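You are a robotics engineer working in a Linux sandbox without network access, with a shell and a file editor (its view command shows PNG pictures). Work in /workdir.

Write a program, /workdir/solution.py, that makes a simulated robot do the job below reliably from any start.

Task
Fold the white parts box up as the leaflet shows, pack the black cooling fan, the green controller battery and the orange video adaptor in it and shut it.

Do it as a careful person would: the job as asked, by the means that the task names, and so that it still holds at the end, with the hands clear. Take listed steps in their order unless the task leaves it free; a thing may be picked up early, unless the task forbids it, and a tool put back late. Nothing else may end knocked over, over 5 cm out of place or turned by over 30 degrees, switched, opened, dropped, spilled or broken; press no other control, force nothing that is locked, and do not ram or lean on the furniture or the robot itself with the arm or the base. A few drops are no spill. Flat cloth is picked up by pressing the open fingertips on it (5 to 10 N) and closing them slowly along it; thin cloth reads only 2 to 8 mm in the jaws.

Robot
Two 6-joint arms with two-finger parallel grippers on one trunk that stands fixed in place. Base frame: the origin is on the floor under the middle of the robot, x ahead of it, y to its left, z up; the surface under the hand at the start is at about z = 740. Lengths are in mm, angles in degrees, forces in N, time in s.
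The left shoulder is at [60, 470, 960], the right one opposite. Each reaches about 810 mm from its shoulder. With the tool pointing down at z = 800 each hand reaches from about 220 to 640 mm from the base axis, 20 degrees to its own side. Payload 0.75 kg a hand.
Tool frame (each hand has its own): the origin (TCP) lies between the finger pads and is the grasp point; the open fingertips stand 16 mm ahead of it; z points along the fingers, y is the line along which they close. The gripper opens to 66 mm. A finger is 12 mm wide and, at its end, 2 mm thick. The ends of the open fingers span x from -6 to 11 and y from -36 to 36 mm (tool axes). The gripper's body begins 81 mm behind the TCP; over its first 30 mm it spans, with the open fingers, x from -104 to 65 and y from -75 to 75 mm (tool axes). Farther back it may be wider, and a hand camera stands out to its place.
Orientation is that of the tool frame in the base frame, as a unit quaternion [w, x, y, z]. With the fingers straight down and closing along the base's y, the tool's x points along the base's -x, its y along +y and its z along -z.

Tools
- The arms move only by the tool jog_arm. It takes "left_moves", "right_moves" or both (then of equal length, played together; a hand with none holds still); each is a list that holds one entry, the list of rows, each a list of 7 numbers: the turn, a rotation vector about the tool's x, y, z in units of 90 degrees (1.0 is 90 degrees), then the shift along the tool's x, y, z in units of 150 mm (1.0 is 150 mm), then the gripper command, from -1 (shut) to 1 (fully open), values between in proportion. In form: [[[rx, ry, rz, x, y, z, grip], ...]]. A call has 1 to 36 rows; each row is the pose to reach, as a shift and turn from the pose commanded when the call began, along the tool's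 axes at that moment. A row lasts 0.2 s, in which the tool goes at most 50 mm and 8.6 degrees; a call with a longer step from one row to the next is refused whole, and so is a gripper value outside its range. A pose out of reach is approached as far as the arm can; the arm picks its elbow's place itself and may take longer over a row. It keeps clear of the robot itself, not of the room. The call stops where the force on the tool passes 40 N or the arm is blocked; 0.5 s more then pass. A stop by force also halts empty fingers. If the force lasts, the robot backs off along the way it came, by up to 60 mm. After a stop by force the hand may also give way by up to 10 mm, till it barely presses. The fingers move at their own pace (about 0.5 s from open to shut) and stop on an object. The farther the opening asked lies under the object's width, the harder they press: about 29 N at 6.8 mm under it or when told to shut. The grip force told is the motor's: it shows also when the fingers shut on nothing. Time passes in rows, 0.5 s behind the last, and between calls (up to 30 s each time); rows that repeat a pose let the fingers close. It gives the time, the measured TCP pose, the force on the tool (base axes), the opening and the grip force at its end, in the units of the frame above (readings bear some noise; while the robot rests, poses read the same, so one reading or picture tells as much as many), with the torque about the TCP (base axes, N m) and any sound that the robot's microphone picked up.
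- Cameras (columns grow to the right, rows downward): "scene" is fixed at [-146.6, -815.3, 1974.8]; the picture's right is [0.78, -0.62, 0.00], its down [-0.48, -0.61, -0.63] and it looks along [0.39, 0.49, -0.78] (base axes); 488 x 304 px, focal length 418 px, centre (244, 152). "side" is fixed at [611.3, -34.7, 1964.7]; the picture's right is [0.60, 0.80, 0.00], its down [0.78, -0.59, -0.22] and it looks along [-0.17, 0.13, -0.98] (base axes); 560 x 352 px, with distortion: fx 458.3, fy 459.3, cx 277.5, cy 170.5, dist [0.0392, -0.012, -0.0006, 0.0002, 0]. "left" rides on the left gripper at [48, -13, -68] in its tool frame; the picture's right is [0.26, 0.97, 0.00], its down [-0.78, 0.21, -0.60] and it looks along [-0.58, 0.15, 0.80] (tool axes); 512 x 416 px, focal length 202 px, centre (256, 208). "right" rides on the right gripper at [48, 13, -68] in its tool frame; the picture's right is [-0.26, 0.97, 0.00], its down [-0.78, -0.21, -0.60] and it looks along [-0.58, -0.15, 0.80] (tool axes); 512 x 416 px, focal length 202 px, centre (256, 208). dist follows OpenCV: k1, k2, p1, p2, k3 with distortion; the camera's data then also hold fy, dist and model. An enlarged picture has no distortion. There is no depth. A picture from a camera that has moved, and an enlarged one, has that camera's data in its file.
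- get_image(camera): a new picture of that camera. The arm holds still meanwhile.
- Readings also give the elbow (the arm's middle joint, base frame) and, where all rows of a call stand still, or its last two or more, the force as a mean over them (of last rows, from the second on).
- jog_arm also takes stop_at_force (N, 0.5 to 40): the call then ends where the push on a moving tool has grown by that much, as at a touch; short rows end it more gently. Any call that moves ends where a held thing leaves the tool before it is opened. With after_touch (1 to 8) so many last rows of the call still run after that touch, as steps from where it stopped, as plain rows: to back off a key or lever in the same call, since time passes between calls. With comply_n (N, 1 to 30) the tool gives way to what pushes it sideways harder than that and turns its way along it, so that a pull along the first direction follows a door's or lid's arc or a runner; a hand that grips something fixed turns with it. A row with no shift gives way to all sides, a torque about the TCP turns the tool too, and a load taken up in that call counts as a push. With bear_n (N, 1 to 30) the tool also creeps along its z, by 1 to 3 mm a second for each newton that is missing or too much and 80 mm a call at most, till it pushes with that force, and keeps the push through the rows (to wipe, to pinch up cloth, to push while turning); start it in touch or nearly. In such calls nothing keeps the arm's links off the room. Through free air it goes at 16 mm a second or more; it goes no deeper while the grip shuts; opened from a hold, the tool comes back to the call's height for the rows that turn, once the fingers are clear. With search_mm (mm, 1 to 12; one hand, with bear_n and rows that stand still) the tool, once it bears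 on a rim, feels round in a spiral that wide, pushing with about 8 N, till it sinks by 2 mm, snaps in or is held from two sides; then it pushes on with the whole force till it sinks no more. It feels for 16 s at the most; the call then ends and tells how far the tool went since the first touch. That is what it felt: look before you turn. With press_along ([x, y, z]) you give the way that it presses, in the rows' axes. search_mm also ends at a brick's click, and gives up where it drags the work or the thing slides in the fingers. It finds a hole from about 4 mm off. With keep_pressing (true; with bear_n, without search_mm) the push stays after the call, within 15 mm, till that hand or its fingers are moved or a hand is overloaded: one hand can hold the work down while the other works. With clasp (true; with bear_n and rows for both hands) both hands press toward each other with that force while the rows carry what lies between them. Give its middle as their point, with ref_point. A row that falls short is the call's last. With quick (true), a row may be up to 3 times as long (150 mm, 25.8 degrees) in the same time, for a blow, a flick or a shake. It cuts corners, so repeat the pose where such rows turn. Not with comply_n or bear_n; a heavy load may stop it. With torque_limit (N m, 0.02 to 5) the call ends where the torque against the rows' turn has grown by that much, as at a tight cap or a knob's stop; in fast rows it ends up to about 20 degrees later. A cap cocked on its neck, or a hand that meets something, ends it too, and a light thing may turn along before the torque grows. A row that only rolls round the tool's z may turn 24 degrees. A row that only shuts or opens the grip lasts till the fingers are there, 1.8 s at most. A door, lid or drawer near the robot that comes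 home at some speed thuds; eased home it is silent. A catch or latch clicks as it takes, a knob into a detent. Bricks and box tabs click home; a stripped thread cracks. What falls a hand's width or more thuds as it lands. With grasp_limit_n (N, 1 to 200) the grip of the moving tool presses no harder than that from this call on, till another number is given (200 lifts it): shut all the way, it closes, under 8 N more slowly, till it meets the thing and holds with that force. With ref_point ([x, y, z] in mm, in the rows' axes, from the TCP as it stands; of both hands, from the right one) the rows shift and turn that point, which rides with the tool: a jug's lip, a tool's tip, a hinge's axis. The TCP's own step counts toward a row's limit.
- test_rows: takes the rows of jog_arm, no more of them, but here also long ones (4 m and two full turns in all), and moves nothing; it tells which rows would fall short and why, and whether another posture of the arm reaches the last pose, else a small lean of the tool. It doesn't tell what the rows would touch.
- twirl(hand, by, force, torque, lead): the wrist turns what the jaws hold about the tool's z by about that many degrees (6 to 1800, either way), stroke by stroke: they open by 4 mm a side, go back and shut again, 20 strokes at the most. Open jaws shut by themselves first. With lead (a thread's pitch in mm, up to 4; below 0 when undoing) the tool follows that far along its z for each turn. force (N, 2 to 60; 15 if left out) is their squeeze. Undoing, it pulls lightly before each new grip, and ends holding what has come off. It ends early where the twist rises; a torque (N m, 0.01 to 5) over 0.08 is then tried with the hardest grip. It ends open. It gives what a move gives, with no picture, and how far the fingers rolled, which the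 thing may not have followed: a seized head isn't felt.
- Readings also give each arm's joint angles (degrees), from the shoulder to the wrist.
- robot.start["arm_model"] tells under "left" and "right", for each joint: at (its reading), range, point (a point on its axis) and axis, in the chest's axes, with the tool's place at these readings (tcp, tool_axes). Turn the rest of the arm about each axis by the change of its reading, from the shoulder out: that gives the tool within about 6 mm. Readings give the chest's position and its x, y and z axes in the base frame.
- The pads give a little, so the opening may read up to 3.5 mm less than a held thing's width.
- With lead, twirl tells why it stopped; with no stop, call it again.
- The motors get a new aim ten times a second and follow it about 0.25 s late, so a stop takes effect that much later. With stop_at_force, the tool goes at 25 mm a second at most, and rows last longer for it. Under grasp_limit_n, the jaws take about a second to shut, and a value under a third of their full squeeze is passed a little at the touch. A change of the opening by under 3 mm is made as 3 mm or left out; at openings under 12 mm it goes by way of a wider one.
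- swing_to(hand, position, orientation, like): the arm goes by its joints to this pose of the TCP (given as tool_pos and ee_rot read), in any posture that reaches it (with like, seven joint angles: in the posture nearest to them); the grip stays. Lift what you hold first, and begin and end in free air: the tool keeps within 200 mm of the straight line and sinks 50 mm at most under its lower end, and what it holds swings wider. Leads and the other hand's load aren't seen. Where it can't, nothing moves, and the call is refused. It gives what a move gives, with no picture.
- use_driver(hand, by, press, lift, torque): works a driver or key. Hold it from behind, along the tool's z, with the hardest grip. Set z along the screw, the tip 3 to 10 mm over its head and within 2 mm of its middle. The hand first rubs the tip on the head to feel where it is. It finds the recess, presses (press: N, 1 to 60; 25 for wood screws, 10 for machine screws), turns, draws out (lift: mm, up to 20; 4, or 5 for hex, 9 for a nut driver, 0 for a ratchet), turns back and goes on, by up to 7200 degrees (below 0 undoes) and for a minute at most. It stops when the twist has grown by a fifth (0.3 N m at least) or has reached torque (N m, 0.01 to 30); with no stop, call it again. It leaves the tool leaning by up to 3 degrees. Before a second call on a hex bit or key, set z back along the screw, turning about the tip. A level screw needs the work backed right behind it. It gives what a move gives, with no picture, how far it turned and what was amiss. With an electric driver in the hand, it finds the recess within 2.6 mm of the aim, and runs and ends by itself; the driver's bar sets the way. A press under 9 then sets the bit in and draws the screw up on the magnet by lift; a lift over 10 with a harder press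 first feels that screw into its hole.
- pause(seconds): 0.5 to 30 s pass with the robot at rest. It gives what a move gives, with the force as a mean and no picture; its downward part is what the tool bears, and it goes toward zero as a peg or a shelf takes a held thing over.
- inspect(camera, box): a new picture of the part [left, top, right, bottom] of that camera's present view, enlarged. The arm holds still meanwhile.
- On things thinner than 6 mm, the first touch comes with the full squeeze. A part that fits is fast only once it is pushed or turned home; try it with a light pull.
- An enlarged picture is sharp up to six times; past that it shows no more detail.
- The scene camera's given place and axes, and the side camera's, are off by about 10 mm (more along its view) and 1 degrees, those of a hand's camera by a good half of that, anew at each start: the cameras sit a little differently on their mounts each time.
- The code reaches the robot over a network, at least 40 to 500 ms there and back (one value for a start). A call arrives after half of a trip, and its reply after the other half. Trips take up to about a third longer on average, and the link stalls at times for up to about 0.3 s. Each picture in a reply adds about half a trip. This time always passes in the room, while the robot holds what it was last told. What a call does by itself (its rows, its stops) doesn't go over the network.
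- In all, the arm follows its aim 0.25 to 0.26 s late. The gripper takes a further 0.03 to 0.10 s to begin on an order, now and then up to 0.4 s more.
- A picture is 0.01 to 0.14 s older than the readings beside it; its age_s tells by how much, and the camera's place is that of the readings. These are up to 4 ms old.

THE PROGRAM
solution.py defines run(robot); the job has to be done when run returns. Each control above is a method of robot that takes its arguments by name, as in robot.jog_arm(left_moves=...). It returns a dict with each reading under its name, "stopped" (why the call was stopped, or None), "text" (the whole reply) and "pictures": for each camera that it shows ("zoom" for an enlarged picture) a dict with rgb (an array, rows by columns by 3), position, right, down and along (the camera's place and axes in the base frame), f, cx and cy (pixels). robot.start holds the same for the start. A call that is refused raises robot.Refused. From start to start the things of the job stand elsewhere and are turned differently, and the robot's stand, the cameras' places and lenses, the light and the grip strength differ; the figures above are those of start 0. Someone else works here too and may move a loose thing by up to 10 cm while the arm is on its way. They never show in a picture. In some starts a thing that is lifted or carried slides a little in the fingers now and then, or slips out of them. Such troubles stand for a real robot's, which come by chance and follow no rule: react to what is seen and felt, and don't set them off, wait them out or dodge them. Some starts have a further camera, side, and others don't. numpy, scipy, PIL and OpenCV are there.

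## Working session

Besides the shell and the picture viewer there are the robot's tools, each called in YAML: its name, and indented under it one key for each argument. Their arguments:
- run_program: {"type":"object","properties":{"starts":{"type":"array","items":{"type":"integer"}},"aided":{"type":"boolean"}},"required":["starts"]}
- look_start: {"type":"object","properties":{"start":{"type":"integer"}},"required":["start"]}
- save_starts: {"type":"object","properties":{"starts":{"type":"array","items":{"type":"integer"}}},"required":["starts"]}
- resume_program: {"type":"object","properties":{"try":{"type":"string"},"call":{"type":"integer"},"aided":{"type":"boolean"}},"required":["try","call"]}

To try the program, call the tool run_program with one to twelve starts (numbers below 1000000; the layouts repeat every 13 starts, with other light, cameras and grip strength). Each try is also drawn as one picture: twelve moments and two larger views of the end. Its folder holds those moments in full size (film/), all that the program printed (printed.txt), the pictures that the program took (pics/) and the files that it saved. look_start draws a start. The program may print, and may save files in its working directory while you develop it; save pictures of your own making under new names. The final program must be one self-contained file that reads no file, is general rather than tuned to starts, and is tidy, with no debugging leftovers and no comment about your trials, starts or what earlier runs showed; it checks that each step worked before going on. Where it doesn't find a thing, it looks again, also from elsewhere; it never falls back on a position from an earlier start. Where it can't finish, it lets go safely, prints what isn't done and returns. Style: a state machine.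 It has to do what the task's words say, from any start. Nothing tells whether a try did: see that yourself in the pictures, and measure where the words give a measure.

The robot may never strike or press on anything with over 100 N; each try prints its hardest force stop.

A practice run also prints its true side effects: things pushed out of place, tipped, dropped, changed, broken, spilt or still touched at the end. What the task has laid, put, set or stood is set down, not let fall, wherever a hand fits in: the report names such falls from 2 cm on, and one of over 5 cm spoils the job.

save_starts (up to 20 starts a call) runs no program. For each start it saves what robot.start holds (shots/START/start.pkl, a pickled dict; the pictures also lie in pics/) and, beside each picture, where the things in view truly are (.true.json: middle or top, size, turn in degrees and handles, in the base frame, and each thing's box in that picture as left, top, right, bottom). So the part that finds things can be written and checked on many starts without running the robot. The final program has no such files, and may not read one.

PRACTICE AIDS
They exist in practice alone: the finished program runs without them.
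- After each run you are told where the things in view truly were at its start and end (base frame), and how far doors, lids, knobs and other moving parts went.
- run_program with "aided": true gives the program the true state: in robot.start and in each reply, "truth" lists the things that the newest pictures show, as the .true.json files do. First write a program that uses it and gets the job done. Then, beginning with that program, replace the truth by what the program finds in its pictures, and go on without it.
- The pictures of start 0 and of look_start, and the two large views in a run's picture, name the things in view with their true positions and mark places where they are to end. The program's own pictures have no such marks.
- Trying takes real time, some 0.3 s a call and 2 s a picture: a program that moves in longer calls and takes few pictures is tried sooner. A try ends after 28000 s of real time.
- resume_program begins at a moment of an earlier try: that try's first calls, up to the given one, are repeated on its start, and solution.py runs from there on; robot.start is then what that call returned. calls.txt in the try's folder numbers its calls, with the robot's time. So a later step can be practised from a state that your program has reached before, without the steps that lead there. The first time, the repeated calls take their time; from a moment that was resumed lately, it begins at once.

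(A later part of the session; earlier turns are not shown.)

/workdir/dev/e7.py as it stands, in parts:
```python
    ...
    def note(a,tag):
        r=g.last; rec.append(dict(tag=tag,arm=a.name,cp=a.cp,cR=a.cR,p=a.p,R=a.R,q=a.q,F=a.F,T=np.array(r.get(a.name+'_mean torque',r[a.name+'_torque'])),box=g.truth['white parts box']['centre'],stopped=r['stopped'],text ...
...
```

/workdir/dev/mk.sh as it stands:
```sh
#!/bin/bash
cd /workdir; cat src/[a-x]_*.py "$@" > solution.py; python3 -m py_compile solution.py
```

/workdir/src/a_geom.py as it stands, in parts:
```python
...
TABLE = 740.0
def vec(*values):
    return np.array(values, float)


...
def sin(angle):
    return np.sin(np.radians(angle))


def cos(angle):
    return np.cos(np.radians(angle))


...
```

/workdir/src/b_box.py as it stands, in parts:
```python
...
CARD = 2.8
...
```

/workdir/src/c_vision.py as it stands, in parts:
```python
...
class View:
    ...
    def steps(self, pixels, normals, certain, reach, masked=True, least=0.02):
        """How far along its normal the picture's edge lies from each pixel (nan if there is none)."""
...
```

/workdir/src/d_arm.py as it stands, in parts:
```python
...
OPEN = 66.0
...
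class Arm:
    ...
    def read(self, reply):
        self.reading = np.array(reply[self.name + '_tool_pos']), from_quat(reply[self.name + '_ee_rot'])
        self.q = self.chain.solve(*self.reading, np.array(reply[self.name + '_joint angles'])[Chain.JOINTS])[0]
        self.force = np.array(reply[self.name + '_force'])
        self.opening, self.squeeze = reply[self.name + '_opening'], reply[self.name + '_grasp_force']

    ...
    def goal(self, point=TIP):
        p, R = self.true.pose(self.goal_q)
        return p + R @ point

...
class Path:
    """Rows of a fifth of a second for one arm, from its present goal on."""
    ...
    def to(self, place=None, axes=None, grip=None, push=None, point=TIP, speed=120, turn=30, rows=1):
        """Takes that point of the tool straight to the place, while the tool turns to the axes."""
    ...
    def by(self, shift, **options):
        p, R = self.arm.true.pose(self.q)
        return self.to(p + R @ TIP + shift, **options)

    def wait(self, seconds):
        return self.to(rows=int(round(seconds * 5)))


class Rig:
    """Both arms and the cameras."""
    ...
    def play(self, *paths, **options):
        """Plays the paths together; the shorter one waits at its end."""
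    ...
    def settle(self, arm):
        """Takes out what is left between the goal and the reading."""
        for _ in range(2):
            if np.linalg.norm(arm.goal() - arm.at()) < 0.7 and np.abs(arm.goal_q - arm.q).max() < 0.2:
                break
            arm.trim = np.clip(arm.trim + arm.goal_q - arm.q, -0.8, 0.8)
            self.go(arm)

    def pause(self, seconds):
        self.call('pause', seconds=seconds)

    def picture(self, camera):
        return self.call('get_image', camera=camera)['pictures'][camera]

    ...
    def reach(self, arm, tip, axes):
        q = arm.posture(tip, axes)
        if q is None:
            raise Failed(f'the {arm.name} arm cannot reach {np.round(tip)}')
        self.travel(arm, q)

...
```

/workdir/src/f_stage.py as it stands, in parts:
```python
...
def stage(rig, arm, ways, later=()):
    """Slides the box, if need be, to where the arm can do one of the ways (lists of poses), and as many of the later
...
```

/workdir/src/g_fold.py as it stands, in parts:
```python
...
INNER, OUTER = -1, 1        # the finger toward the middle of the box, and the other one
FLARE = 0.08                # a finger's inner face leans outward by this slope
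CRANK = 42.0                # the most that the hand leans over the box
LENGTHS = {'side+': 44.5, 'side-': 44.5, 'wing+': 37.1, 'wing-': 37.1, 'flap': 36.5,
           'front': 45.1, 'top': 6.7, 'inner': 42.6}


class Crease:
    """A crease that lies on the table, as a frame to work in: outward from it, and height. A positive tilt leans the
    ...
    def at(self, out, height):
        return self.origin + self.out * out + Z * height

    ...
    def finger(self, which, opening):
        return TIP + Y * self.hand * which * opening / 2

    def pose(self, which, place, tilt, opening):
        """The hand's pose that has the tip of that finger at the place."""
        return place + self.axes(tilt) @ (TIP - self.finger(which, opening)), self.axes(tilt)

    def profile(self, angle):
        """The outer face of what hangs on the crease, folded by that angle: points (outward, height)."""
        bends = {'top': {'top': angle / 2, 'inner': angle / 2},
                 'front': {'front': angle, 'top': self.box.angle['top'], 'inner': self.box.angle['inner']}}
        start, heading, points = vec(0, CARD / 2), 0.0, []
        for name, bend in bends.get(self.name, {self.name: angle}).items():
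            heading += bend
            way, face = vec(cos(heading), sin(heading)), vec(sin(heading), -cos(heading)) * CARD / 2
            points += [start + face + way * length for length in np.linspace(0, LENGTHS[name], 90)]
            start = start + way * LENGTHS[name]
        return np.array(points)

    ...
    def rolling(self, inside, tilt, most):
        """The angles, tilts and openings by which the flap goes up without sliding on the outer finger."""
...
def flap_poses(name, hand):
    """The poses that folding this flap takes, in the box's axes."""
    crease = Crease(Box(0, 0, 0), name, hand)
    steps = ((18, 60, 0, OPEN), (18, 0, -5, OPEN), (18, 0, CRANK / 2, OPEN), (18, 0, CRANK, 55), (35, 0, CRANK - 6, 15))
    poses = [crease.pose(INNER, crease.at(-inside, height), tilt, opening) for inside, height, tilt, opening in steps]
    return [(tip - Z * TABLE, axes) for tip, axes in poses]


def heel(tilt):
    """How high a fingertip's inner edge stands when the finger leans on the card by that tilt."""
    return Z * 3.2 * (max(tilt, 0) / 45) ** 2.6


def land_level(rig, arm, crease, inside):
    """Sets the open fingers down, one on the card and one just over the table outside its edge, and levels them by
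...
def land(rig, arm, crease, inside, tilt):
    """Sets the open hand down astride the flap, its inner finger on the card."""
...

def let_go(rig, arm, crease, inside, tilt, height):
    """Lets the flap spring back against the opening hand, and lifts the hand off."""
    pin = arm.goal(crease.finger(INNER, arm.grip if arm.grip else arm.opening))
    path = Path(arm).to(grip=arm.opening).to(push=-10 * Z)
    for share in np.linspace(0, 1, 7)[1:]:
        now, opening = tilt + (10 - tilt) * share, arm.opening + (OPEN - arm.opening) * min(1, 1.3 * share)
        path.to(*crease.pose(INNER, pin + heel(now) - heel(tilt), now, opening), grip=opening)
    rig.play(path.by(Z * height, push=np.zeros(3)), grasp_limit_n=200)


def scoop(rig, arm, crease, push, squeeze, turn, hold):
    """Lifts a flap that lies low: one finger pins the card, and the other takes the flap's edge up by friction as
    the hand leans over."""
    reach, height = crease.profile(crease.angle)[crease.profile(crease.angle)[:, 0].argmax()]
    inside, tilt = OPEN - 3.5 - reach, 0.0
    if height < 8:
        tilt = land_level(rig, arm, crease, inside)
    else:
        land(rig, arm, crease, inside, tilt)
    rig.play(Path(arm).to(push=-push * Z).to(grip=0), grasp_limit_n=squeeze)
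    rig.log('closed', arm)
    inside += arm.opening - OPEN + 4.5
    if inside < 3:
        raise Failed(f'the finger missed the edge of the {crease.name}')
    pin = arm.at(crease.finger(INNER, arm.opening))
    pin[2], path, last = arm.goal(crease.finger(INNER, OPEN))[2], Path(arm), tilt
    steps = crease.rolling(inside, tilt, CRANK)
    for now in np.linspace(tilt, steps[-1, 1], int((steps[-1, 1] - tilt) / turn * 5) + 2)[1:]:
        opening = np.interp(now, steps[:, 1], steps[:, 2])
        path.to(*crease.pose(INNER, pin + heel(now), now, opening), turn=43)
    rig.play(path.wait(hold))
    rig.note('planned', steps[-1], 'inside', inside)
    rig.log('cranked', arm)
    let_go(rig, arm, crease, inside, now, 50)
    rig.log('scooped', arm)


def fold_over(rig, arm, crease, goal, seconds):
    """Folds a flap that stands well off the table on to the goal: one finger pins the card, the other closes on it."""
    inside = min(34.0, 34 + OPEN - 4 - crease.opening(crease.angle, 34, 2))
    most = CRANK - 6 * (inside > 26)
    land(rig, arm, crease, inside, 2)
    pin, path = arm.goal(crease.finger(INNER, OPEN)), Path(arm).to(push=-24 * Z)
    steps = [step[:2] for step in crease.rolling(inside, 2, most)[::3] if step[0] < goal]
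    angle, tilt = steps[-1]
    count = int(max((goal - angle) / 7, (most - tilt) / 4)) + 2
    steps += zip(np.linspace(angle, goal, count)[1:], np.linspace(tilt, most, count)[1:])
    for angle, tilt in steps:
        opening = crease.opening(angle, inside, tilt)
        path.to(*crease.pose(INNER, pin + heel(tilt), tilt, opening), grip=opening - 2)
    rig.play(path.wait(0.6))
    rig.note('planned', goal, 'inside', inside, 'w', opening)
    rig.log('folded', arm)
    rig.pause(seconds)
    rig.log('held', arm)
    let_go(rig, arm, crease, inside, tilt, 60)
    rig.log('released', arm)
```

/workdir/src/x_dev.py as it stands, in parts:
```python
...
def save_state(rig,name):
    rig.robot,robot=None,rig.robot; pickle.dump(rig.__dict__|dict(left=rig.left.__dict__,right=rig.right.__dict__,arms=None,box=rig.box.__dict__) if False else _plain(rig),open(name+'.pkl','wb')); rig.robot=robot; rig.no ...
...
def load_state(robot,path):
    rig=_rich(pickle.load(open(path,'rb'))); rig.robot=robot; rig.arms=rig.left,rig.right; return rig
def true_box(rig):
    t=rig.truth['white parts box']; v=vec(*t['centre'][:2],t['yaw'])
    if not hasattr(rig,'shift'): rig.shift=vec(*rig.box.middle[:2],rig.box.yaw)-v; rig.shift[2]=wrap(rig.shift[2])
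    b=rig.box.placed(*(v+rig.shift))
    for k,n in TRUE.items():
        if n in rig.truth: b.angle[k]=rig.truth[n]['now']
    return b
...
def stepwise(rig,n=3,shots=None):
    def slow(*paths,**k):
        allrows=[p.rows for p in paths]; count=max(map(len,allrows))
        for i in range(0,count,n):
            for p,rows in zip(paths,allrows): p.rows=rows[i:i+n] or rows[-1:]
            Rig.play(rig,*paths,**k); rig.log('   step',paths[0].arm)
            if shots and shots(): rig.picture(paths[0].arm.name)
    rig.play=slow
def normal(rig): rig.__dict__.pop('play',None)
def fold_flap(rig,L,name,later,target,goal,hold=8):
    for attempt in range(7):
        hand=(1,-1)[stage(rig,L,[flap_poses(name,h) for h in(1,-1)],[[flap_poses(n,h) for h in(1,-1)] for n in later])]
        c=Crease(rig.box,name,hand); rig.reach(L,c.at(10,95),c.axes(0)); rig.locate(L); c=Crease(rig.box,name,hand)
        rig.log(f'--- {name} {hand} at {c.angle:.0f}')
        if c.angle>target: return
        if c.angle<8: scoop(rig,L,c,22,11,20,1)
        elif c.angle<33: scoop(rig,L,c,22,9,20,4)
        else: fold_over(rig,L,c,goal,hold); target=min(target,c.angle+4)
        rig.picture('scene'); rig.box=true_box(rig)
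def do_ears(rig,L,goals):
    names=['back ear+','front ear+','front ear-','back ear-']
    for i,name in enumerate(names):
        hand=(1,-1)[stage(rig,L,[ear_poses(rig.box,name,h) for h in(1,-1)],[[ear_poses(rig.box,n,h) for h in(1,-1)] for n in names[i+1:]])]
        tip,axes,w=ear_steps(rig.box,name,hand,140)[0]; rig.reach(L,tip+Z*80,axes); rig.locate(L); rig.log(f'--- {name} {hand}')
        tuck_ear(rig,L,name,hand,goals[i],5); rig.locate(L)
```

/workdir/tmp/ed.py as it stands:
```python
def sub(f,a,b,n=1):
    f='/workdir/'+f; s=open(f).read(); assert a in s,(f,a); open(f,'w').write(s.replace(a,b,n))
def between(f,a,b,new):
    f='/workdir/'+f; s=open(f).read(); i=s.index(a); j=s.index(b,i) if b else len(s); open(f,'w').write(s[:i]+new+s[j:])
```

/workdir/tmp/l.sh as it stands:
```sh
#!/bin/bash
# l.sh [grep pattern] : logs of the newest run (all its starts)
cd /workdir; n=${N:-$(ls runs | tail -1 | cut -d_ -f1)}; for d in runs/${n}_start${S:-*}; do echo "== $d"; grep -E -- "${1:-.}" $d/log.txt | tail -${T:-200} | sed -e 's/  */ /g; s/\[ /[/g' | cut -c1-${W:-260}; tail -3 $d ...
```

```bash
cd /workdir; W=200 tmp/l.sh
```

```text
== runs/040_start1
568s #274 --- back ear+ 1: [404, 136, 741] 22 
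582s #281 swept: [405, 136, 741] 21 side+=88 back ear+=116 | l e[-0.2 -0.7 -1.5] F[-9 5 19] w36.9 g0.7
587s #282 held: [406, 136, 741] 21 | l e[-0.1 -0.9 -1.5] F[-7 3 18] w37.3 g1.4
591s #283 released: [403, 137, 742] 22 side+=75 back ear+=68 | l e[3.6 -2.2 2.4] F[0 1 -5] w38.0 g0.2
604s #293 --- front ear+ 1: [426, 270, 742] -18 side+=81
618s #300 swept: [424, 271, 742] -17 side+=86 front ear+=118 | l e[-4.9 0.1 -1.7] F[-11 9 22] w40.3 g0.0
624s #301 held: [424, 271, 742] -17 | l e[-4.5 -0.1 -1.7] F[-10 9 23] w40.3 g0.0
628s #302 released: [424, 273, 742] -18 side+=76 front ear+=68 | l e[2.1 -2. 3.9] F[1 0 -5] w34.7 g0.1
634s #307 --- front ear- 1: [424, 273, 742] -18 
648s #314 swept: [436, 271, 742] -24 side-=89 front ear-=118 | l e[-5.2 -4.6 -1.5] F[4 -8 10] w41.8 g1.5
654s #315 held: [436, 271, 742] -24 | l e[-5.2 -4.2 -1.5] F[1 -4 10] w41.8 g1.6
658s #316 released: [435, 277, 742] -25 side-=79 front ear-=69 | l e[0.4 -1.1 0.3] F[-1 0 -6] w36.4 g0.1
661s #321 --- back ear- 1: [435, 277, 742] -25 
675s #328 swept: [431, 279, 741] -24 side-=84 back ear-=132 | l e[-1.6 0.3 -1.9] F[12 -1 10] w42.7 g0.5
680s #329 held: [431, 279, 741] -24 | l e[-2. 0.2 -1.9] F[9 -1 9] w42.7 g0.6
684s #330 released: [428, 278, 742] -24 side-=76 back ear-=76 | l e[-2. -0.3 -0.9] F[2 -1 -6] w35.3 g0.1
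684s saved ears after call 332
689s #335 --- top -1 at 1: [428, 278, 742] -24 
698s level -1.3 -1.2 gap 0.0
704s #343 closed: [428, 278, 741] -24 | l e[-0.5 3. -0.3] F[1 0 21] w61.9 g8.7
709s planned [60.9 42. 56.4] inside 13.6
709s #344 cranked: [424, 281, 742] -25 top=13 | l e[-11.7 2.3 -10.3] F[3 -1 6] w26.8 g0.1
713s #345 scooped: [427, 285, 742] -25 | l e[-1.9 -0.3 -1.3] F[1 -1 -7] w65.5 g0.1
714s #349 --- top -1 at 12: [427, 285, 742] -25 
728s #357 closed: [427, 284, 742] -25 | l e[-0.8 3. -1.5] F[-3 4 23] w61.9 g8.1
736s planned [70.2 42. 54. ] inside 14.3
736s #358 cranked: [429, 291, 742] -26 top=43 inner=10 | l e[-5.9 -4.2 -4.4] F[-4 0 9] w45.7 g7.6
740s #359 scooped: [429, 294, 742] -26 top=20 | l e[2.4 -2.7 2.9] F[1 0 -7] w65.9 g0.1
741s #363 --- top -1 at 19: [429, 294, 742] -26 
755s #371 closed: [429, 294, 742] -26 | l e[0.5 3.6 -1.4] F[-2 2 21] w60.3 g7.7
763s planned [77.3 42. 50.7] inside 14.0
763s #372 cranked: [431, 302, 742] -26 top=55 | l e[-5.3 -4. -3.9] F[-4 0 11] w43.0 g7.9
766s #373 scooped: [432, 307, 742] -26 top=26 | l e[1.4 1.4 0.5] F[0 0 -7] w65.5 g0.0
768s #377 --- top -1 at 27: [432, 307, 742] -26 
782s #385 closed: [432, 307, 742] -26 | l e[0.7 4.4 -1.4] F[1 -2 20] w59.8 g8.0
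790s planned [89.4 42. 45.9] inside 15.8
790s #386 cranked: [436, 317, 742] -26 top=68 | l e[-4.5 -3.1 -2.6] F[-2 0 12] w35.3 g7.7
794s #387 scooped: [438, 324, 742] -26 top=34 | l e[2.9 1.2 0.8] F[0 0 -7] w65.5 g0.1
795s #391 --- top -1 at 36: [438, 324, 742] -26 
810s planned 185 inside 21.1 w 8.0
810s #398 folded: [438, 331, 741] -27 front ear+=74 front ear-=74 top=119 inner=6 | l e[-10.5 -6.3 -3.8] F[-6 0 15] w4.3 g0.0
818s #399 held: [439, 331, 741] -27 | l e[-10.4 -6.2 -3.8] F[-4 -1 15] w4.3 g0.0
821s #400 released: [444, 337, 742] -26 front ear+=68 front ear-=68 top=69 | l e[0.8 -1.9 1.4] F[-1 -1 -6] w65.7 g0.0
823s #404 --- top -1 at 70: [444, 337, 742] -26 
823s saved top after call 404
824s #407 --- front -1 at 0: [444, 337, 742] -26 
838s #415 closed: [444, 337, 742] -26 top=88 inner=2 | l e[3.1 10.5 -1.8] F[-4 5 18] w45.0 g8.7
FAILED the finger missed the edge of the front
```

```bash
cd /workdir; python3 - <<'EOF'
exec(open('tmp/ed.py').read())
f='src/g_fold.py'
sub(f,"{'top': {'top': angle / 2, 'inner': angle / 2},","{'top': {'top': min(angle - self.box.angle['inner'], STOP), 'inner': max(angle - STOP, self.box.angle['inner'])},")
sub(f,"CRANK = 42.0                # the most that the hand leans over the box\n","CRANK = 42.0                # the most that the hand leans over the box\nSTOP = 135.0                # no crease folds farther\nDRAG = 14.0                 # the hand draws the box along by this, so that the table's friction helps to hold it\n")
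sub(f,'''        opening = np.interp(now, steps[:, 1], steps[:, 2])
        path.to(*crease.pose(INNER, pin + heel(now), now, opening), turn=43)''','''        opening, drawn = np.interp(now, steps[:, 1], steps[:, 2]), DRAG * np.sqrt((now - tilt) / CRANK)
        path.to(*crease.pose(INNER, pin + heel(now) - crease.out * drawn, now, opening), push=-(push + now / 8) * Z)''')
sub(f,'''    for angle, tilt in steps:
        opening = crease.opening(angle, inside, tilt)
        path.to(*crease.pose(INNER, pin + heel(tilt), tilt, opening), grip=opening - 2)''','''    for drawn, (angle, tilt) in zip(DRAG * np.linspace(0.1, 1, len(steps)) ** 0.5, steps):
        opening = crease.opening(angle, inside, tilt)
        path.to(*crease.pose(INNER, pin + heel(tilt) - crease.out * drawn, tilt, opening), grip=opening - 2)''')
sub(f,"Path(arm).to(push=-24 * Z)\n    steps","Path(arm).to(push=-22 * Z)\n    steps")
sub(f,"    reach, height = crease.profile(crease.angle)[crease.profile(crease.angle)[:, 0].argmax()]\n","    profile = crease.profile(crease.angle)\n    reach, height = profile[(profile @ (1, -FLARE)).argmax()]\n")
sub(f,"    rig.play(path.wait(hold))\n    rig.note('planned', steps[-1], 'inside', inside)\n","    rig.play(path.wait(hold))\n    rig.note('planned', steps[-1], 'inside', inside); rig.slip(arm, crease)\n")
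sub(f,"    rig.log('folded', arm)\n","    rig.log('folded', arm); rig.slip(arm, crease)\n")
EOF
cat >> src/x_dev.py <<'EOF'
def _slip(rig,arm,c):
    n=Crease(true_box(rig),c.name,c.hand); a=arm.at(c.finger(INNER,arm.opening)); rig.note('      A inside',-(a-n.origin)@n.out,'z',a[2]-TABLE,'tilt',np.degrees(np.arcsin(arm.axes[:,2]@n.out)))
Rig.slip=_slip
EOF
cat > src/i_front.py <<'EOF'


# ---------------------------------------------------------------- rolling the inner wall in

def roll_steps(box, hand):
    """The hand's poses and openings that roll the inner wall over the ears: one finger presses it down and draws
    the box along, the other comes down outside the front wall, and then they squeeze the two walls together."""
    crease, radius = Crease(box, 'front', hand), 33.0
    start = crease.profile(crease.angle)[180 + int(89 * radius / LENGTHS['inner'])]
    bent = max(box.angle['inner'], 5.0)

    def rolled(angle):
        return vec(-6.7 - radius * cos(angle) - CARD / 2 * sin(angle), 46.5 - radius * sin(angle) + CARD / 2 * cos(angle))

    plan = [(start + (8, 14), -12, OPEN, 0)]
    plan += [(start + (rolled(bent) - start) * share, -12, OPEN - 16 * share, 24 * share) for share in np.linspace(0, 1, 7)]
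    for share in np.linspace(0, 1, 11)[1:]:
        point, tilt = rolled(bent + (90 - bent) * share), -12 + 16 * share
        plan.append((point, tilt, (CARD / 2 - point[0]) / cos(tilt) + 4 * (1 - share) ** 3 - 3 * share, 24 + 14 * share))
    return [(*crease.pose(INNER, crease.at(out - drawn, height), tilt, opening), opening)
            for (out, height), tilt, opening, drawn in plan]


def roll_in(rig, arm, hand):
    (tip, axes, opening), *steps = roll_steps(rig.box, hand)
    rig.play(Path(arm).to(tip, axes, grip=opening))
    rig.settle(arm)
    path = Path(arm)
    for index, (tip, axes, opening) in enumerate(steps):
        path.to(tip, axes, grip=opening, push=-Z * min(index, 7), rows=2)
    rig.play(path)
    rig.log('rolled', arm)
    rig.play(Path(arm).to(grip=0).by(-7 * Z, rows=3).wait(1))
    rig.log('squeezed', arm)
    rig.play(Path(arm).to(grip=24, push=np.zeros(3), rows=3).by(Z * 60))
    rig.log('released', arm)
EOF
python3 - <<'EOF'
exec(open('/workdir/tmp/ed.py').read())
sub('/workdir/src/x_dev.py',"else: fold_over(rig,L,c,goal,hold); target=min(target,c.angle+4)","else: fold_over(rig,L,c,goal,hold); target=min(target,max(c.angle+4,target-25))")
EOF
cat > dev/f5.py <<'EOF'
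@guarded
def run(robot):
    rig=load_state(robot,'/workdir/runs/040_start1/ears.pkl'); L=rig.left
    rig.locate(L)
    fold_flap(rig,L,'top',['front'],100,168); save_state(rig,'top')
    fold_flap(rig,L,'front',[],48,95); save_state(rig,'front')
    hand=-1; tip,axes,w=roll_steps(rig.box,hand)[0]; rig.reach(L,tip+Z*25,axes); rig.locate(L)
    stepwise(rig,4,lambda:True); roll_in(rig,L,hand); normal(rig); rig.locate(L); save_state(rig,'rolled')
EOF
dev/mk.sh dev/f5.py
```

```text
Traceback (most recent call last):
  File "<stdin>", line 2, in <module>
  File "<string>", line 2, in sub
FileNotFoundError: [Errno 2] No such file or directory: '/workdir//workdir/src/x_dev.py'
```

resume_program:
  try: "040_start1"
  call: 332
  aided: true

```text
start 1: the program ran to its end; ended at 781 s after 52 calls; force stops 0; side effects: parts box front is still touched; parts box inner is still touched; picture: runs/041_start1/film.png
truly, at the start (base frame, mm): white parts box middle [445.0, 85.0, 741.0], turned 8.0 degrees; black cooling fan middle [330.0, -191.0, 748.0], turned -58.0 degrees; white parts box inside top [445.0, 86.0, 743.0], turned 8.0 degrees; green controller battery middle [455.0, -177.0, 748.0], turned 96.0 degrees; orange video adaptor middle [597.0, -122.0, 748.0], turned -104.0 degrees; white parts box left side middle [337.0, 69.0, 741.0], turned to 0.0 degrees (shut 90.0, open 0.0); white parts box left back ear middle [323.0, 167.0, 741.0], turned to 0.0 degrees (shut 90.0, open 0.0); white parts box left front ear middle [351.0, -32.0, 741.0], turned to -0.0 degrees (shut 90.0, open 0.0); white parts box back wall middle [431.0, 183.0, 741.0], turned to -0.0 degrees (shut 90.0, open 0.0); white parts box front wall middle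 [459.0, -14.0, 741.0], turned to -0.0 degrees (shut 90.0, open 0.0); white parts box wall top middle [463.0, -39.0, 741.0], turned to -0.0 degrees (shut 90.0, open 0.0); white parts box left lid wing middle [319.0, 265.0, 741.0], turned to 0.0 degrees (shut 90.0, open 0.0); white parts box inner wall middle [466.0, -65.0, 741.0], turned to 0.0 degrees (shut 90.0, open 0.0); white parts box lid middle [418.0, 276.0, 741.0], turned to 0.0 degrees (shut 90.0, open 0.0); white parts box right side middle [553.0, 100.0, 741.0], turned to 0.0 degrees (shut 90.0, open 0.0); white parts box right back ear middle [539.0, 198.0, 741.0], turned to 0.0 degrees (shut 90.0, open 0.0)
truly, at the end (base frame, mm): white parts box middle [450.0, 339.0, 742.0], turned -26.0 degrees; black cooling fan middle [330.0, -191.0, 748.0], turned -58.0 degrees; white parts box inside top [451.0, 340.0, 743.0], turned -26.0 degrees; green controller battery middle [455.0, -177.0, 748.0], turned 96.0 degrees; orange video adaptor middle [597.0, -122.0, 748.0], turned -104.0 degrees; white parts box wall top middle [395.0, 228.0, 744.0], turned to 53.9 degrees (shut 90.0, open 0.0); white parts box inner wall middle [389.0, 216.0, 766.0], turned to 6.3 degrees (shut 90.0, open 0.0); white parts box front wall middle [406.0, 250.0, 741.0], turned to -0.1 degrees (shut 90.0, open 0.0); white parts box right front ear middle [472.0, 234.0, 770.0], turned to 67.5 degrees (shut 90.0, open 0.0); white parts box left front ear middle [353.0, 293.0, 770.0], turned to 67.9 degrees (shut 90.0, open 0.0); white parts box right side middle [532.0, 298.0, 764.0], turned to 75.7 degrees (shut 90.0, open 0.0); white parts box left side middle [368.0, 380.0, 764.0], turned to 76.1 degrees (shut 90.0, open 0.0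); white parts box left back ear middle [425.0, 440.0, 769.0], turned to 75.7 degrees (shut 90.0, open 0.0); white parts box right back ear middle [549.0, 382.0, 769.0], turned to 66.9 degrees (shut 90.0, open 0.0); white parts box back wall middle [494.0, 428.0, 742.0], turned to -0.2 degrees (shut 90.0, open 0.0); white parts box lid middle [536.0, 512.0, 742.0], turned to -0.0 degrees (shut 90.0, open 0.0)
truly, parts that move: white parts box left side turns from 90 (shut) to 0 (open) degrees: 0 at the start, 0 to 89.2 on the way, 76.1 at the end; white parts box left back ear turns from 90 (shut) to 0 (open) degrees: 0 at the start, -0.9 to 132 on the way, 75.7 at the end; white parts box left front ear turns from 90 (shut) to 0 (open) degrees: -0 at the start, -0.9 to 118.3 on the way, 67.9 at the end; white parts box back wall turns from 90 (shut) to 0 (open) degrees: -0 at the start, -0.2 to -0 on the way, -0.2 at the end; white parts box front wall turns from 90 (shut) to 0 (open) degrees: -0 at the start, -0.2 to 0.4 on the way, -0.1 at the end; white parts box wall top turns from 90 (shut) to 0 (open) degrees: -0 at the start, -0.1 to 58.9 on the way, 53.9 at the end; white parts box left lid wing turns from 90 (shut) to 0 (open) degrees: 0 at the start, 0 to 0.3 on the way, 0.3 at the end; white parts box inner wall turns from 90 (shut) to 0 (open) degrees: 0 at the start, -1.1 to 12.9 on the way, 6.3 at the end
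FAILED the finger missed the edge of the top
```

```bash
cd /workdir; W=200 tmp/l.sh
```

```text
== runs/041_start1
689s #337 --- top -1 at 1: [428, 278, 742] -24 
698s level -1.3 -1.0 gap -0.0
704s #344 closed: [426, 274, 741] -24 | l e[-3. -2.9 -0. ] F[-4 3 20] w57.8 g8.9
709s planned [52.9 41.9 54.7] inside 9.5
709s A inside -1.6 z 3.6 tilt 43.5
709s #345 cranked: [427, 281, 741] -26 top=36 inner=13 | l e[-14.7 -9.8 -3.4] F[-3 -5 13] w45.9 g9.0
714s #346 scooped: [432, 291, 742] -26 top=14 | l e[-3.3 1.4 -1.1] F[0 1 -6] w65.9 g0.1
715s #350 --- top -1 at 13: [432, 291, 742] -26 
727s #356 closed: [432, 291, 741] -26 | l e[0.7 2. -1.5] F[0 0 23] w61.0 g8.1
734s planned [67.4 42. 53.6] inside 13.7
734s A inside -2.0 z 4.0 tilt 43.2
734s #357 cranked: [437, 303, 742] -26 top=43 inner=8 | l e[-9.1 -10.6 -3.8] F[-6 -2 12] w45.5 g8.1
739s #358 scooped: [439, 311, 742] -26 top=22 | l e[1.4 -1. 1.1] F[1 0 -7] w65.9 g0.0
740s #362 --- top -1 at 22: [439, 311, 742] -26 
754s #370 closed: [439, 311, 741] -26 | l e[0.4 4.6 -1.4] F[1 0 20] w61.2 g8.3
762s planned [78.2 42. 50.3] inside 16.0
762s A inside -1.4 z 4.2 tilt 43.6
762s #371 cranked: [447, 328, 742] -27 top=59 | l e[-8.3 -8.5 -3.6] F[-6 -2 12] w42.1 g7.3
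766s #372 scooped: [450, 339, 742] -26 top=30 | l e[2.7 0.5 1.1] F[0 -1 -8] w66.1 g0.1
767s #376 --- top -1 at 31: [450, 339, 742] -26 
781s #384 closed: [450, 339, 742] -26 top=53 inner=6 | l e[3.4 12.2 -1.4] F[2 4 26] w42.1 g4.5
FAILED the finger missed the edge of the top
```

```bash
cd /workdir; python3 - <<'EOF'
exec(open('tmp/ed.py').read())
f='src/g_fold.py'
s=open(f).read(); s=s[:s.index('def let_go')]+'''def bearing(crease, tilt):
    """The push on the pinning finger. A leaning finger slips, so the hand then draws the box inward too, and the
    table's friction holds it against the other finger."""
    return -(22 + tilt / 6) * (Z + crease.out * np.clip(tilt / 50, 0, 0.38))


def let_go(rig, arm, crease):
    """Lets the flap spring back against the opening hand, and lifts the hand off."""
    first, tilt = arm.opening, np.degrees(np.arcsin(arm.axes[:, 2] @ crease.out))
    pin = arm.at(crease.finger(INNER, first)) - heel(tilt)
    path = Path(arm).to(grip=first).to(*crease.pose(INNER, pin + heel(tilt), tilt, first), push=-8 * Z)
    for share in np.linspace(0, 1, 7)[1:]:
        now, opening = tilt + (min(tilt, 15) - tilt) * share, first + (OPEN - first) * min(1, 1.3 * share)
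        path.to(*crease.pose(INNER, pin + heel(now), now, opening), grip=opening)
    rig.play(path.by(Z * 75, push=np.zeros(3)), grasp_limit_n=200)
    rig.log('released', arm)


def scoop(rig, arm, crease, squeeze, seconds):
    """Lifts a flap that lies low: one finger pins the card, and the other takes the flap's edge up by friction as
    the hand leans over."""
    inside, tilt = OPEN - 3.5 - crease.profile(crease.angle)[:, 0].max(), 0.0
    if crease.angle < 9:
        tilt = land_level(rig, arm, crease, inside)
    else:
        land(rig, arm, crease, inside, tilt)
    rig.play(Path(arm).to(push=bearing(crease, 0)).to(grip=0), grasp_limit_n=squeeze)
    rig.log('closed', arm)
    if crease.name == 'front':
        crease.box.angle['top'] = max(crease.box.angle['top'], 88 - crease.box.angle['inner'])
    inside = arm.opening + 1 - crease.opening(crease.angle, 0, -3)
    if inside > 2:
        pin = arm.at(crease.finger(INNER, arm.opening))
        pin[2], path = arm.goal(crease.finger(INNER, OPEN))[2], Path(arm)
        steps = crease.rolling(inside, tilt, CRANK)
        for now in np.linspace(tilt, steps[-1, 1], int((steps[-1, 1] - tilt) / 4) + 2)[1:]:
            opening = np.interp(now, steps[:, 1], steps[:, 2])
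            path.to(*crease.pose(INNER, pin + heel(now), now, opening), push=bearing(crease, now))
        rig.play(path.wait(seconds))
        rig.note('planned', steps[-1], 'inside', inside); rig.slip(arm, crease)
        rig.log('cranked', arm)
    let_go(rig, arm, crease)


def fold_over(rig, arm, crease, goal, most, seconds):
    """Folds a flap that stands well off the table on to the goal: one finger pins the card, and the other closes on
    the flap while the hand leans over, to that tilt at most."""
    inside = min(27.0, OPEN - 4 - crease.profile(crease.angle)[:, 0].max())
    land(rig, arm, crease, inside, 0)
    pin, path = arm.goal(crease.finger(INNER, OPEN)), Path(arm).to(push=bearing(crease, 0))
    for angle in np.linspace(crease.angle, goal, int((goal - crease.angle) / 5) + 4):
        tilt = np.interp(angle, (max(crease.angle, goal - 55), goal), (0, most))
        opening = crease.opening(angle, inside, tilt)
        path.to(*crease.pose(INNER, pin + heel(tilt), tilt, opening), grip=opening - 1.5, push=bearing(crease, tilt))
    rig.play(path.wait(0.6))
    rig.note('planned', goal, 'inside', inside, 'w', opening)
    rig.log('folded', arm); rig.slip(arm, crease)
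    rig.pause(seconds)
    let_go(rig, arm, crease)
'''
open(f,'w').write(s)
sub(f,"DRAG = 14.0                 # the hand draws the box along by this, so that the table's friction helps to hold it\n","")
sub(f,"(35, 0, CRANK - 6, 15))","(27, 0, CRANK, 15))")
between('src/x_dev.py','def fold_flap','def do_ears','''def fold_flap(rig,L,name,later,target,goal,most=42,hold=8):
    for attempt in range(9):
        hand=(1,-1)[stage(rig,L,[flap_poses(name,h) for h in(1,-1)],[[flap_poses(n,h) for h in(1,-1)] for n in later])]
        c=Crease(rig.box,name,hand); rig.reach(L,c.at(10,95),c.axes(0)); rig.locate(L); c=Crease(rig.box,name,hand)
        rig.log(f'--- {name} {hand} at {c.angle:.0f}')
        if c.angle>target: return
        if c.angle<9: scoop(rig,L,c,11,1)
        elif c.angle<29: scoop(rig,L,c,8,4)
        else: fold_over(rig,L,c,goal,most,hold); target-=3
        rig.picture('scene'); rig.box=true_box(rig)
''')
EOF
cat > dev/f5.py <<'EOF'
@guarded
def run(robot):
    rig=load_state(robot,'/workdir/runs/040_start1/ears.pkl'); L=rig.left
    rig.locate(L)
    fold_flap(rig,L,'top',['front'],78,145); save_state(rig,'top')
    fold_flap(rig,L,'front',[],50,93,34); save_state(rig,'front')
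    hand=-1; tip,axes,w=roll_steps(rig.box,hand)[0]; rig.reach(L,tip+Z*25,axes); rig.locate(L)
    stepwise(rig,4,lambda:True); roll_in(rig,L,hand); normal(rig); rig.locate(L); save_state(rig,'rolled')
EOF
dev/mk.sh dev/f5.py
```

```text
(no output)
```

resume_program:
  try: "040_start1"
  call: 332
  aided: true

```text
start 1: the program ran to its end; ended at 869 s after 110 calls; force stops 1, the hardest at 51 N; side effects: parts box front is still touched; parts box inner is still touched; picture: runs/042_start1/film.png
truly, at the start (base frame, mm): white parts box middle [445.0, 85.0, 741.0], turned 8.0 degrees; black cooling fan middle [330.0, -191.0, 748.0], turned -58.0 degrees; white parts box inside top [445.0, 86.0, 743.0], turned 8.0 degrees; green controller battery middle [455.0, -177.0, 748.0], turned 96.0 degrees; orange video adaptor middle [597.0, -122.0, 748.0], turned -104.0 degrees; white parts box left side middle [337.0, 69.0, 741.0], turned to 0.0 degrees (shut 90.0, open 0.0); white parts box left back ear middle [323.0, 167.0, 741.0], turned to 0.0 degrees (shut 90.0, open 0.0); white parts box left front ear middle [351.0, -32.0, 741.0], turned to -0.0 degrees (shut 90.0, open 0.0); white parts box back wall middle [431.0, 183.0, 741.0], turned to -0.0 degrees (shut 90.0, open 0.0); white parts box front wall middle [459.0, -14.0, 741.0], turned to -0.0 degrees (shut 90.0, open 0.0); white parts box wall top middle [463.0, -39.0, 741.0], turned to -0.0 degrees (shut 90.0, open 0.0); white parts box left lid wing middle [319.0, 265.0, 741.0], turned to 0.0 degrees (shut 90.0, open 0.0); white parts box inner wall middle [466.0, -65.0, 741.0], turned to 0.0 degrees (shut 90.0, open 0.0); white parts box lid middle [418.0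, 276.0, 741.0], turned to 0.0 degrees (shut 90.0, open 0.0); white parts box right side middle [553.0, 100.0, 741.0], turned to 0.0 degrees (shut 90.0, open 0.0); white parts box right back ear middle [539.0, 198.0, 741.0], turned to 0.0 degrees (shut 90.0, open 0.0)
truly, at the end (base frame, mm): white parts box middle [439.0, 413.0, 741.0], turned -14.0 degrees; black cooling fan middle [330.0, -191.0, 748.0], turned -58.0 degrees; white parts box inside top [440.0, 415.0, 743.0], turned -14.0 degrees; green controller battery middle [455.0, -177.0, 748.0], turned 96.0 degrees; orange video adaptor middle [597.0, -122.0, 748.0], turned -104.0 degrees; white parts box inner wall middle [428.0, 367.0, 784.0], turned to 10.1 degrees (shut 90.0, open 0.0); white parts box wall top middle [422.0, 343.0, 787.0], turned to 85.9 degrees (shut 90.0, open 0.0); white parts box front wall middle [421.0, 339.0, 764.0], turned to 90.9 degrees (shut 90.0, open 0.0); white parts box right front ear middle [484.0, 341.0, 763.0], turned to 119.5 degrees (shut 90.0, open 0.0); white parts box left front ear middle [366.0, 370.0, 763.0], turned to 118.1 degrees (shut 90.0, open 0.0); white parts box right side middle [523.0, 393.0, 764.0], turned to 91.7 degrees (shut 90.0, open 0.0); white parts box left side middle [356.0, 434.0, 764.0], turned to 91.7 degrees (shut 90.0, open 0.0); white parts box left back ear middle [399.0, 505.0, 763.0], turned to 75.5 degrees (shut 90.0, open 0.0); white parts box right back ear middle [520.0, 479.0, 763.0], turned to 66.7 degrees (shut 90.0, open 0.0); white parts box back wall middle [463.0, 510.0, 741.0], turned to 0.1 degrees (shut 90.0, open 0.0); white parts box lid middle [486.0, 601.0, 741.0], turned to -0.0 degrees (shut 90.0, open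 0.0)
truly, parts that move: white parts box left side turns from 90 (shut) to 0 (open) degrees: 0 at the start, 0 to 91.8 on the way, 91.7 at the end; white parts box left back ear turns from 90 (shut) to 0 (open) degrees: 0 at the start, 0 to 76.5 on the way, 75.5 at the end; white parts box left front ear turns from 90 (shut) to 0 (open) degrees: -0 at the start, -0 to 121.3 on the way, 118.1 at the end; white parts box back wall turns from 90 (shut) to 0 (open) degrees: -0 at the start, -0.2 to 0.1 on the way, 0.1 at the end; white parts box front wall turns from 90 (shut) to 0 (open) degrees: -0 at the start, -0.2 to 94.8 on the way, 90.9 at the end; white parts box wall top turns from 90 (shut) to 0 (open) degrees: -0 at the start, -0 to 124.6 on the way, 85.9 at the end; white parts box left lid wing turns from 90 (shut) to 0 (open) degrees: 0 at the start, 0 to 0.3 on the way, 0.3 at the end; white parts box inner wall turns from 90 (shut) to 0 (open) degrees: 0 at the start, 0 to 14.3 on the way, 10.1 at the end
FAILED stopped in row 3 (left hand): the force on the tool passed its limit at 51 N (the readings are from after the stop); the commanded pose is now the measured one
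```

```bash
cd /workdir; W=200 tmp/l.sh
```

```text
== runs/042_start1
689s #337 --- top -1 at 1: [428, 278, 742] -24 
698s level -1.4 -1.2 gap -0.0
704s #344 closed: [426, 274, 741] -24 | l e[-1.7 -1.4 0. ] F[-1 0 24] w60.7 g8.9
709s planned [56.9 42.1 56.1] inside 12.4
709s A inside 2.2 z 3.3 tilt 43.8
709s #345 cranked: [427, 292, 742] -22 top=38 inner=14 | l e[1.1 9.8 -3.1] F[-1 -6 18] w48.4 g6.5
713s #346 released: [426, 296, 742] -22 top=16 inner=2 | l e[-3.7 -0.8 -0.5] F[0 0 -6] w66.1 g0.0
714s #350 --- top -1 at 18: [426, 296, 742] -22 
728s #358 closed: [426, 296, 741] -22 | l e[0.6 2.5 -1.3] F[3 -1 23] w61.0 g8.1
736s planned [73.8 42. 53. ] inside 16.4
736s A inside 10.1 z 3.3 tilt 43.5
736s #359 cranked: [429, 315, 742] -20 top=58 inner=14 | l e[6.6 14.3 -3. ] F[-2 -2 14] w49.1 g4.5
739s #360 released: [432, 326, 742] -20 top=28 inner=2 | l e[2.1 -0.4 1. ] F[0 0 -8] w65.5 g0.1
741s #364 --- top -1 at 30: [432, 326, 742] -20 
756s planned 145 inside 18.4 w 12.3
756s #372 folded: [435, 342, 742] -18 front ear+=80 front ear-=80 top=124 inner=9 | l e[4. 11.2 -2.7] F[-8 -2 13] w10.6 g0.1
756s A inside 13.6 z 3.2 tilt 43.5
768s #374 released: [434, 343, 742] -18 front ear+=68 front ear-=69 top=73 inner=4 | l e[1.1 0.3 0.3] F[0 0 -7] w66.1 g0.0
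770s #378 --- top -1 at 77: [434, 343, 742] -18 
770s saved top after call 378
771s #381 --- front -1 at 0: [434, 343, 742] -18 
780s level -1.2 -1.0 gap 0.0
786s #388 closed: [433, 341, 742] -18 top=87 | l e[0.7 5.4 -0.3] F[-2 2 23] w49.5 g9.0
791s planned [48. 42. 48.3] inside 4.1
791s A inside -1.7 z 3.2 tilt 43.7
791s #389 cranked: [431, 354, 741] -16 front ear+=76 front ear-=76 front=46 top=91 inner=2 | l e[-1. 8.9 -2.5] F[-8 -5 15] w43.4 g8.7
795s #390 released: [430, 354, 742] -17 front ear+=68 front ear-=69 front=18 top=74 inner=4 | l e[-2.6 3.7 -0.7] F[-1 0 -7] w66.1 g0.1
796s #394 --- front -1 at 18: [430, 354, 742] -17 
810s #402 closed: [430, 354, 741] -17 front=21 | l e[-0. 4.9 -1.5] F[-2 3 24] w59.4 g8.0
818s planned [75.8 42. 50.2] inside 18.0
818s A inside -1.1 z 3.8 tilt 43.6
818s #403 cranked: [436, 386, 741] -15 side+=72 side-=72 front ear+=80 front ear-=80 front=66 top=68 inner=2 | l e[3.8 15.7 -5. ] F[-2 -1 9] w39.1 g6.8
823s #404 released: [435, 387, 742] -15 front ear+=68 front ear-=69 front=37 top=70 | l e[0.2 0.9 1.8] F[1 -1 -6] w66.1 g0.0
824s #408 --- front -1 at 37: [435, 387, 742] -15 
837s planned 93 inside 24.7 w 42.3
837s #416 folded: [435, 398, 741] -14 side+=74 side-=74 front ear+=114 front ear-=114 front=95 top=54 | l e[2.8 10.5 -2.3] F[-4 -5 15] w40.1 g0.1
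837s A inside 23.8 z 2.5 tilt 34.7
849s #418 released: [435, 399, 742] -14 front ear+=76 front ear-=76 front=54 top=61 | l e[1.1 0.1 0.7] F[1 -1 -7] w66.1 g0.1
851s #422 --- front -1 at 54: [435, 399, 742] -14 
851s saved front after call 422
854s #426 step: [435, 399, 742] -14 | l e[3. -3.6 7.3] F[1 -1 4] w66.1 g0.0
855s #428 step: [435, 399, 742] -14 | l e[0.1 -0.5 -0.5] F[-2 0 3] w66.1 g0.1
856s #430 step: [435, 399, 742] -14 | l e[-1. -0.1 -1.3] F[2 -1 2] w66.1 g0.1
859s #432 step: [435, 401, 741] -14 top=74 | l e[-0.9 -0.8 0.5] F[6 -5 0] w63.0 g0.1
861s #434 step: [436, 406, 741] -14 side+=76 side-=76 front ear+=95 front ear-=95 front=66 top=84 inner=6 | l e[-1.6 -0.7 0.6] F[6 -4 2] w57.1 g0.2
863s #436 step: [436, 408, 741] -14 side+=86 side-=86 front ear+=121 front ear-=121 front=87 | l e[-3.3 -3.9 -0.8] F[2 -2 7] w54.2 g0.0
865s #438 step: [437, 412, 741] -14 side+=92 side-=92 front=91 top=87 inner=8 | l e[-3.8 -7.5 2.3] F[-2 -4 17] w43.9 g0.0
867s #440 step: [438, 412, 741] -14 top=84 inner=12 | l e[-3.4 -9. 10.5] F[-10 -3 37] w42.1 g11.3
 !! stopped in row 3 (left hand): the force on the tool passed its limit at 51 N (the readings are from after the stop); the commanded pose is now the measured one
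FAILED stopped in row 3 (left hand): the force on the tool passed its limit at 51 N (the readings are from after the stop); the commanded pose is now the measured one
```

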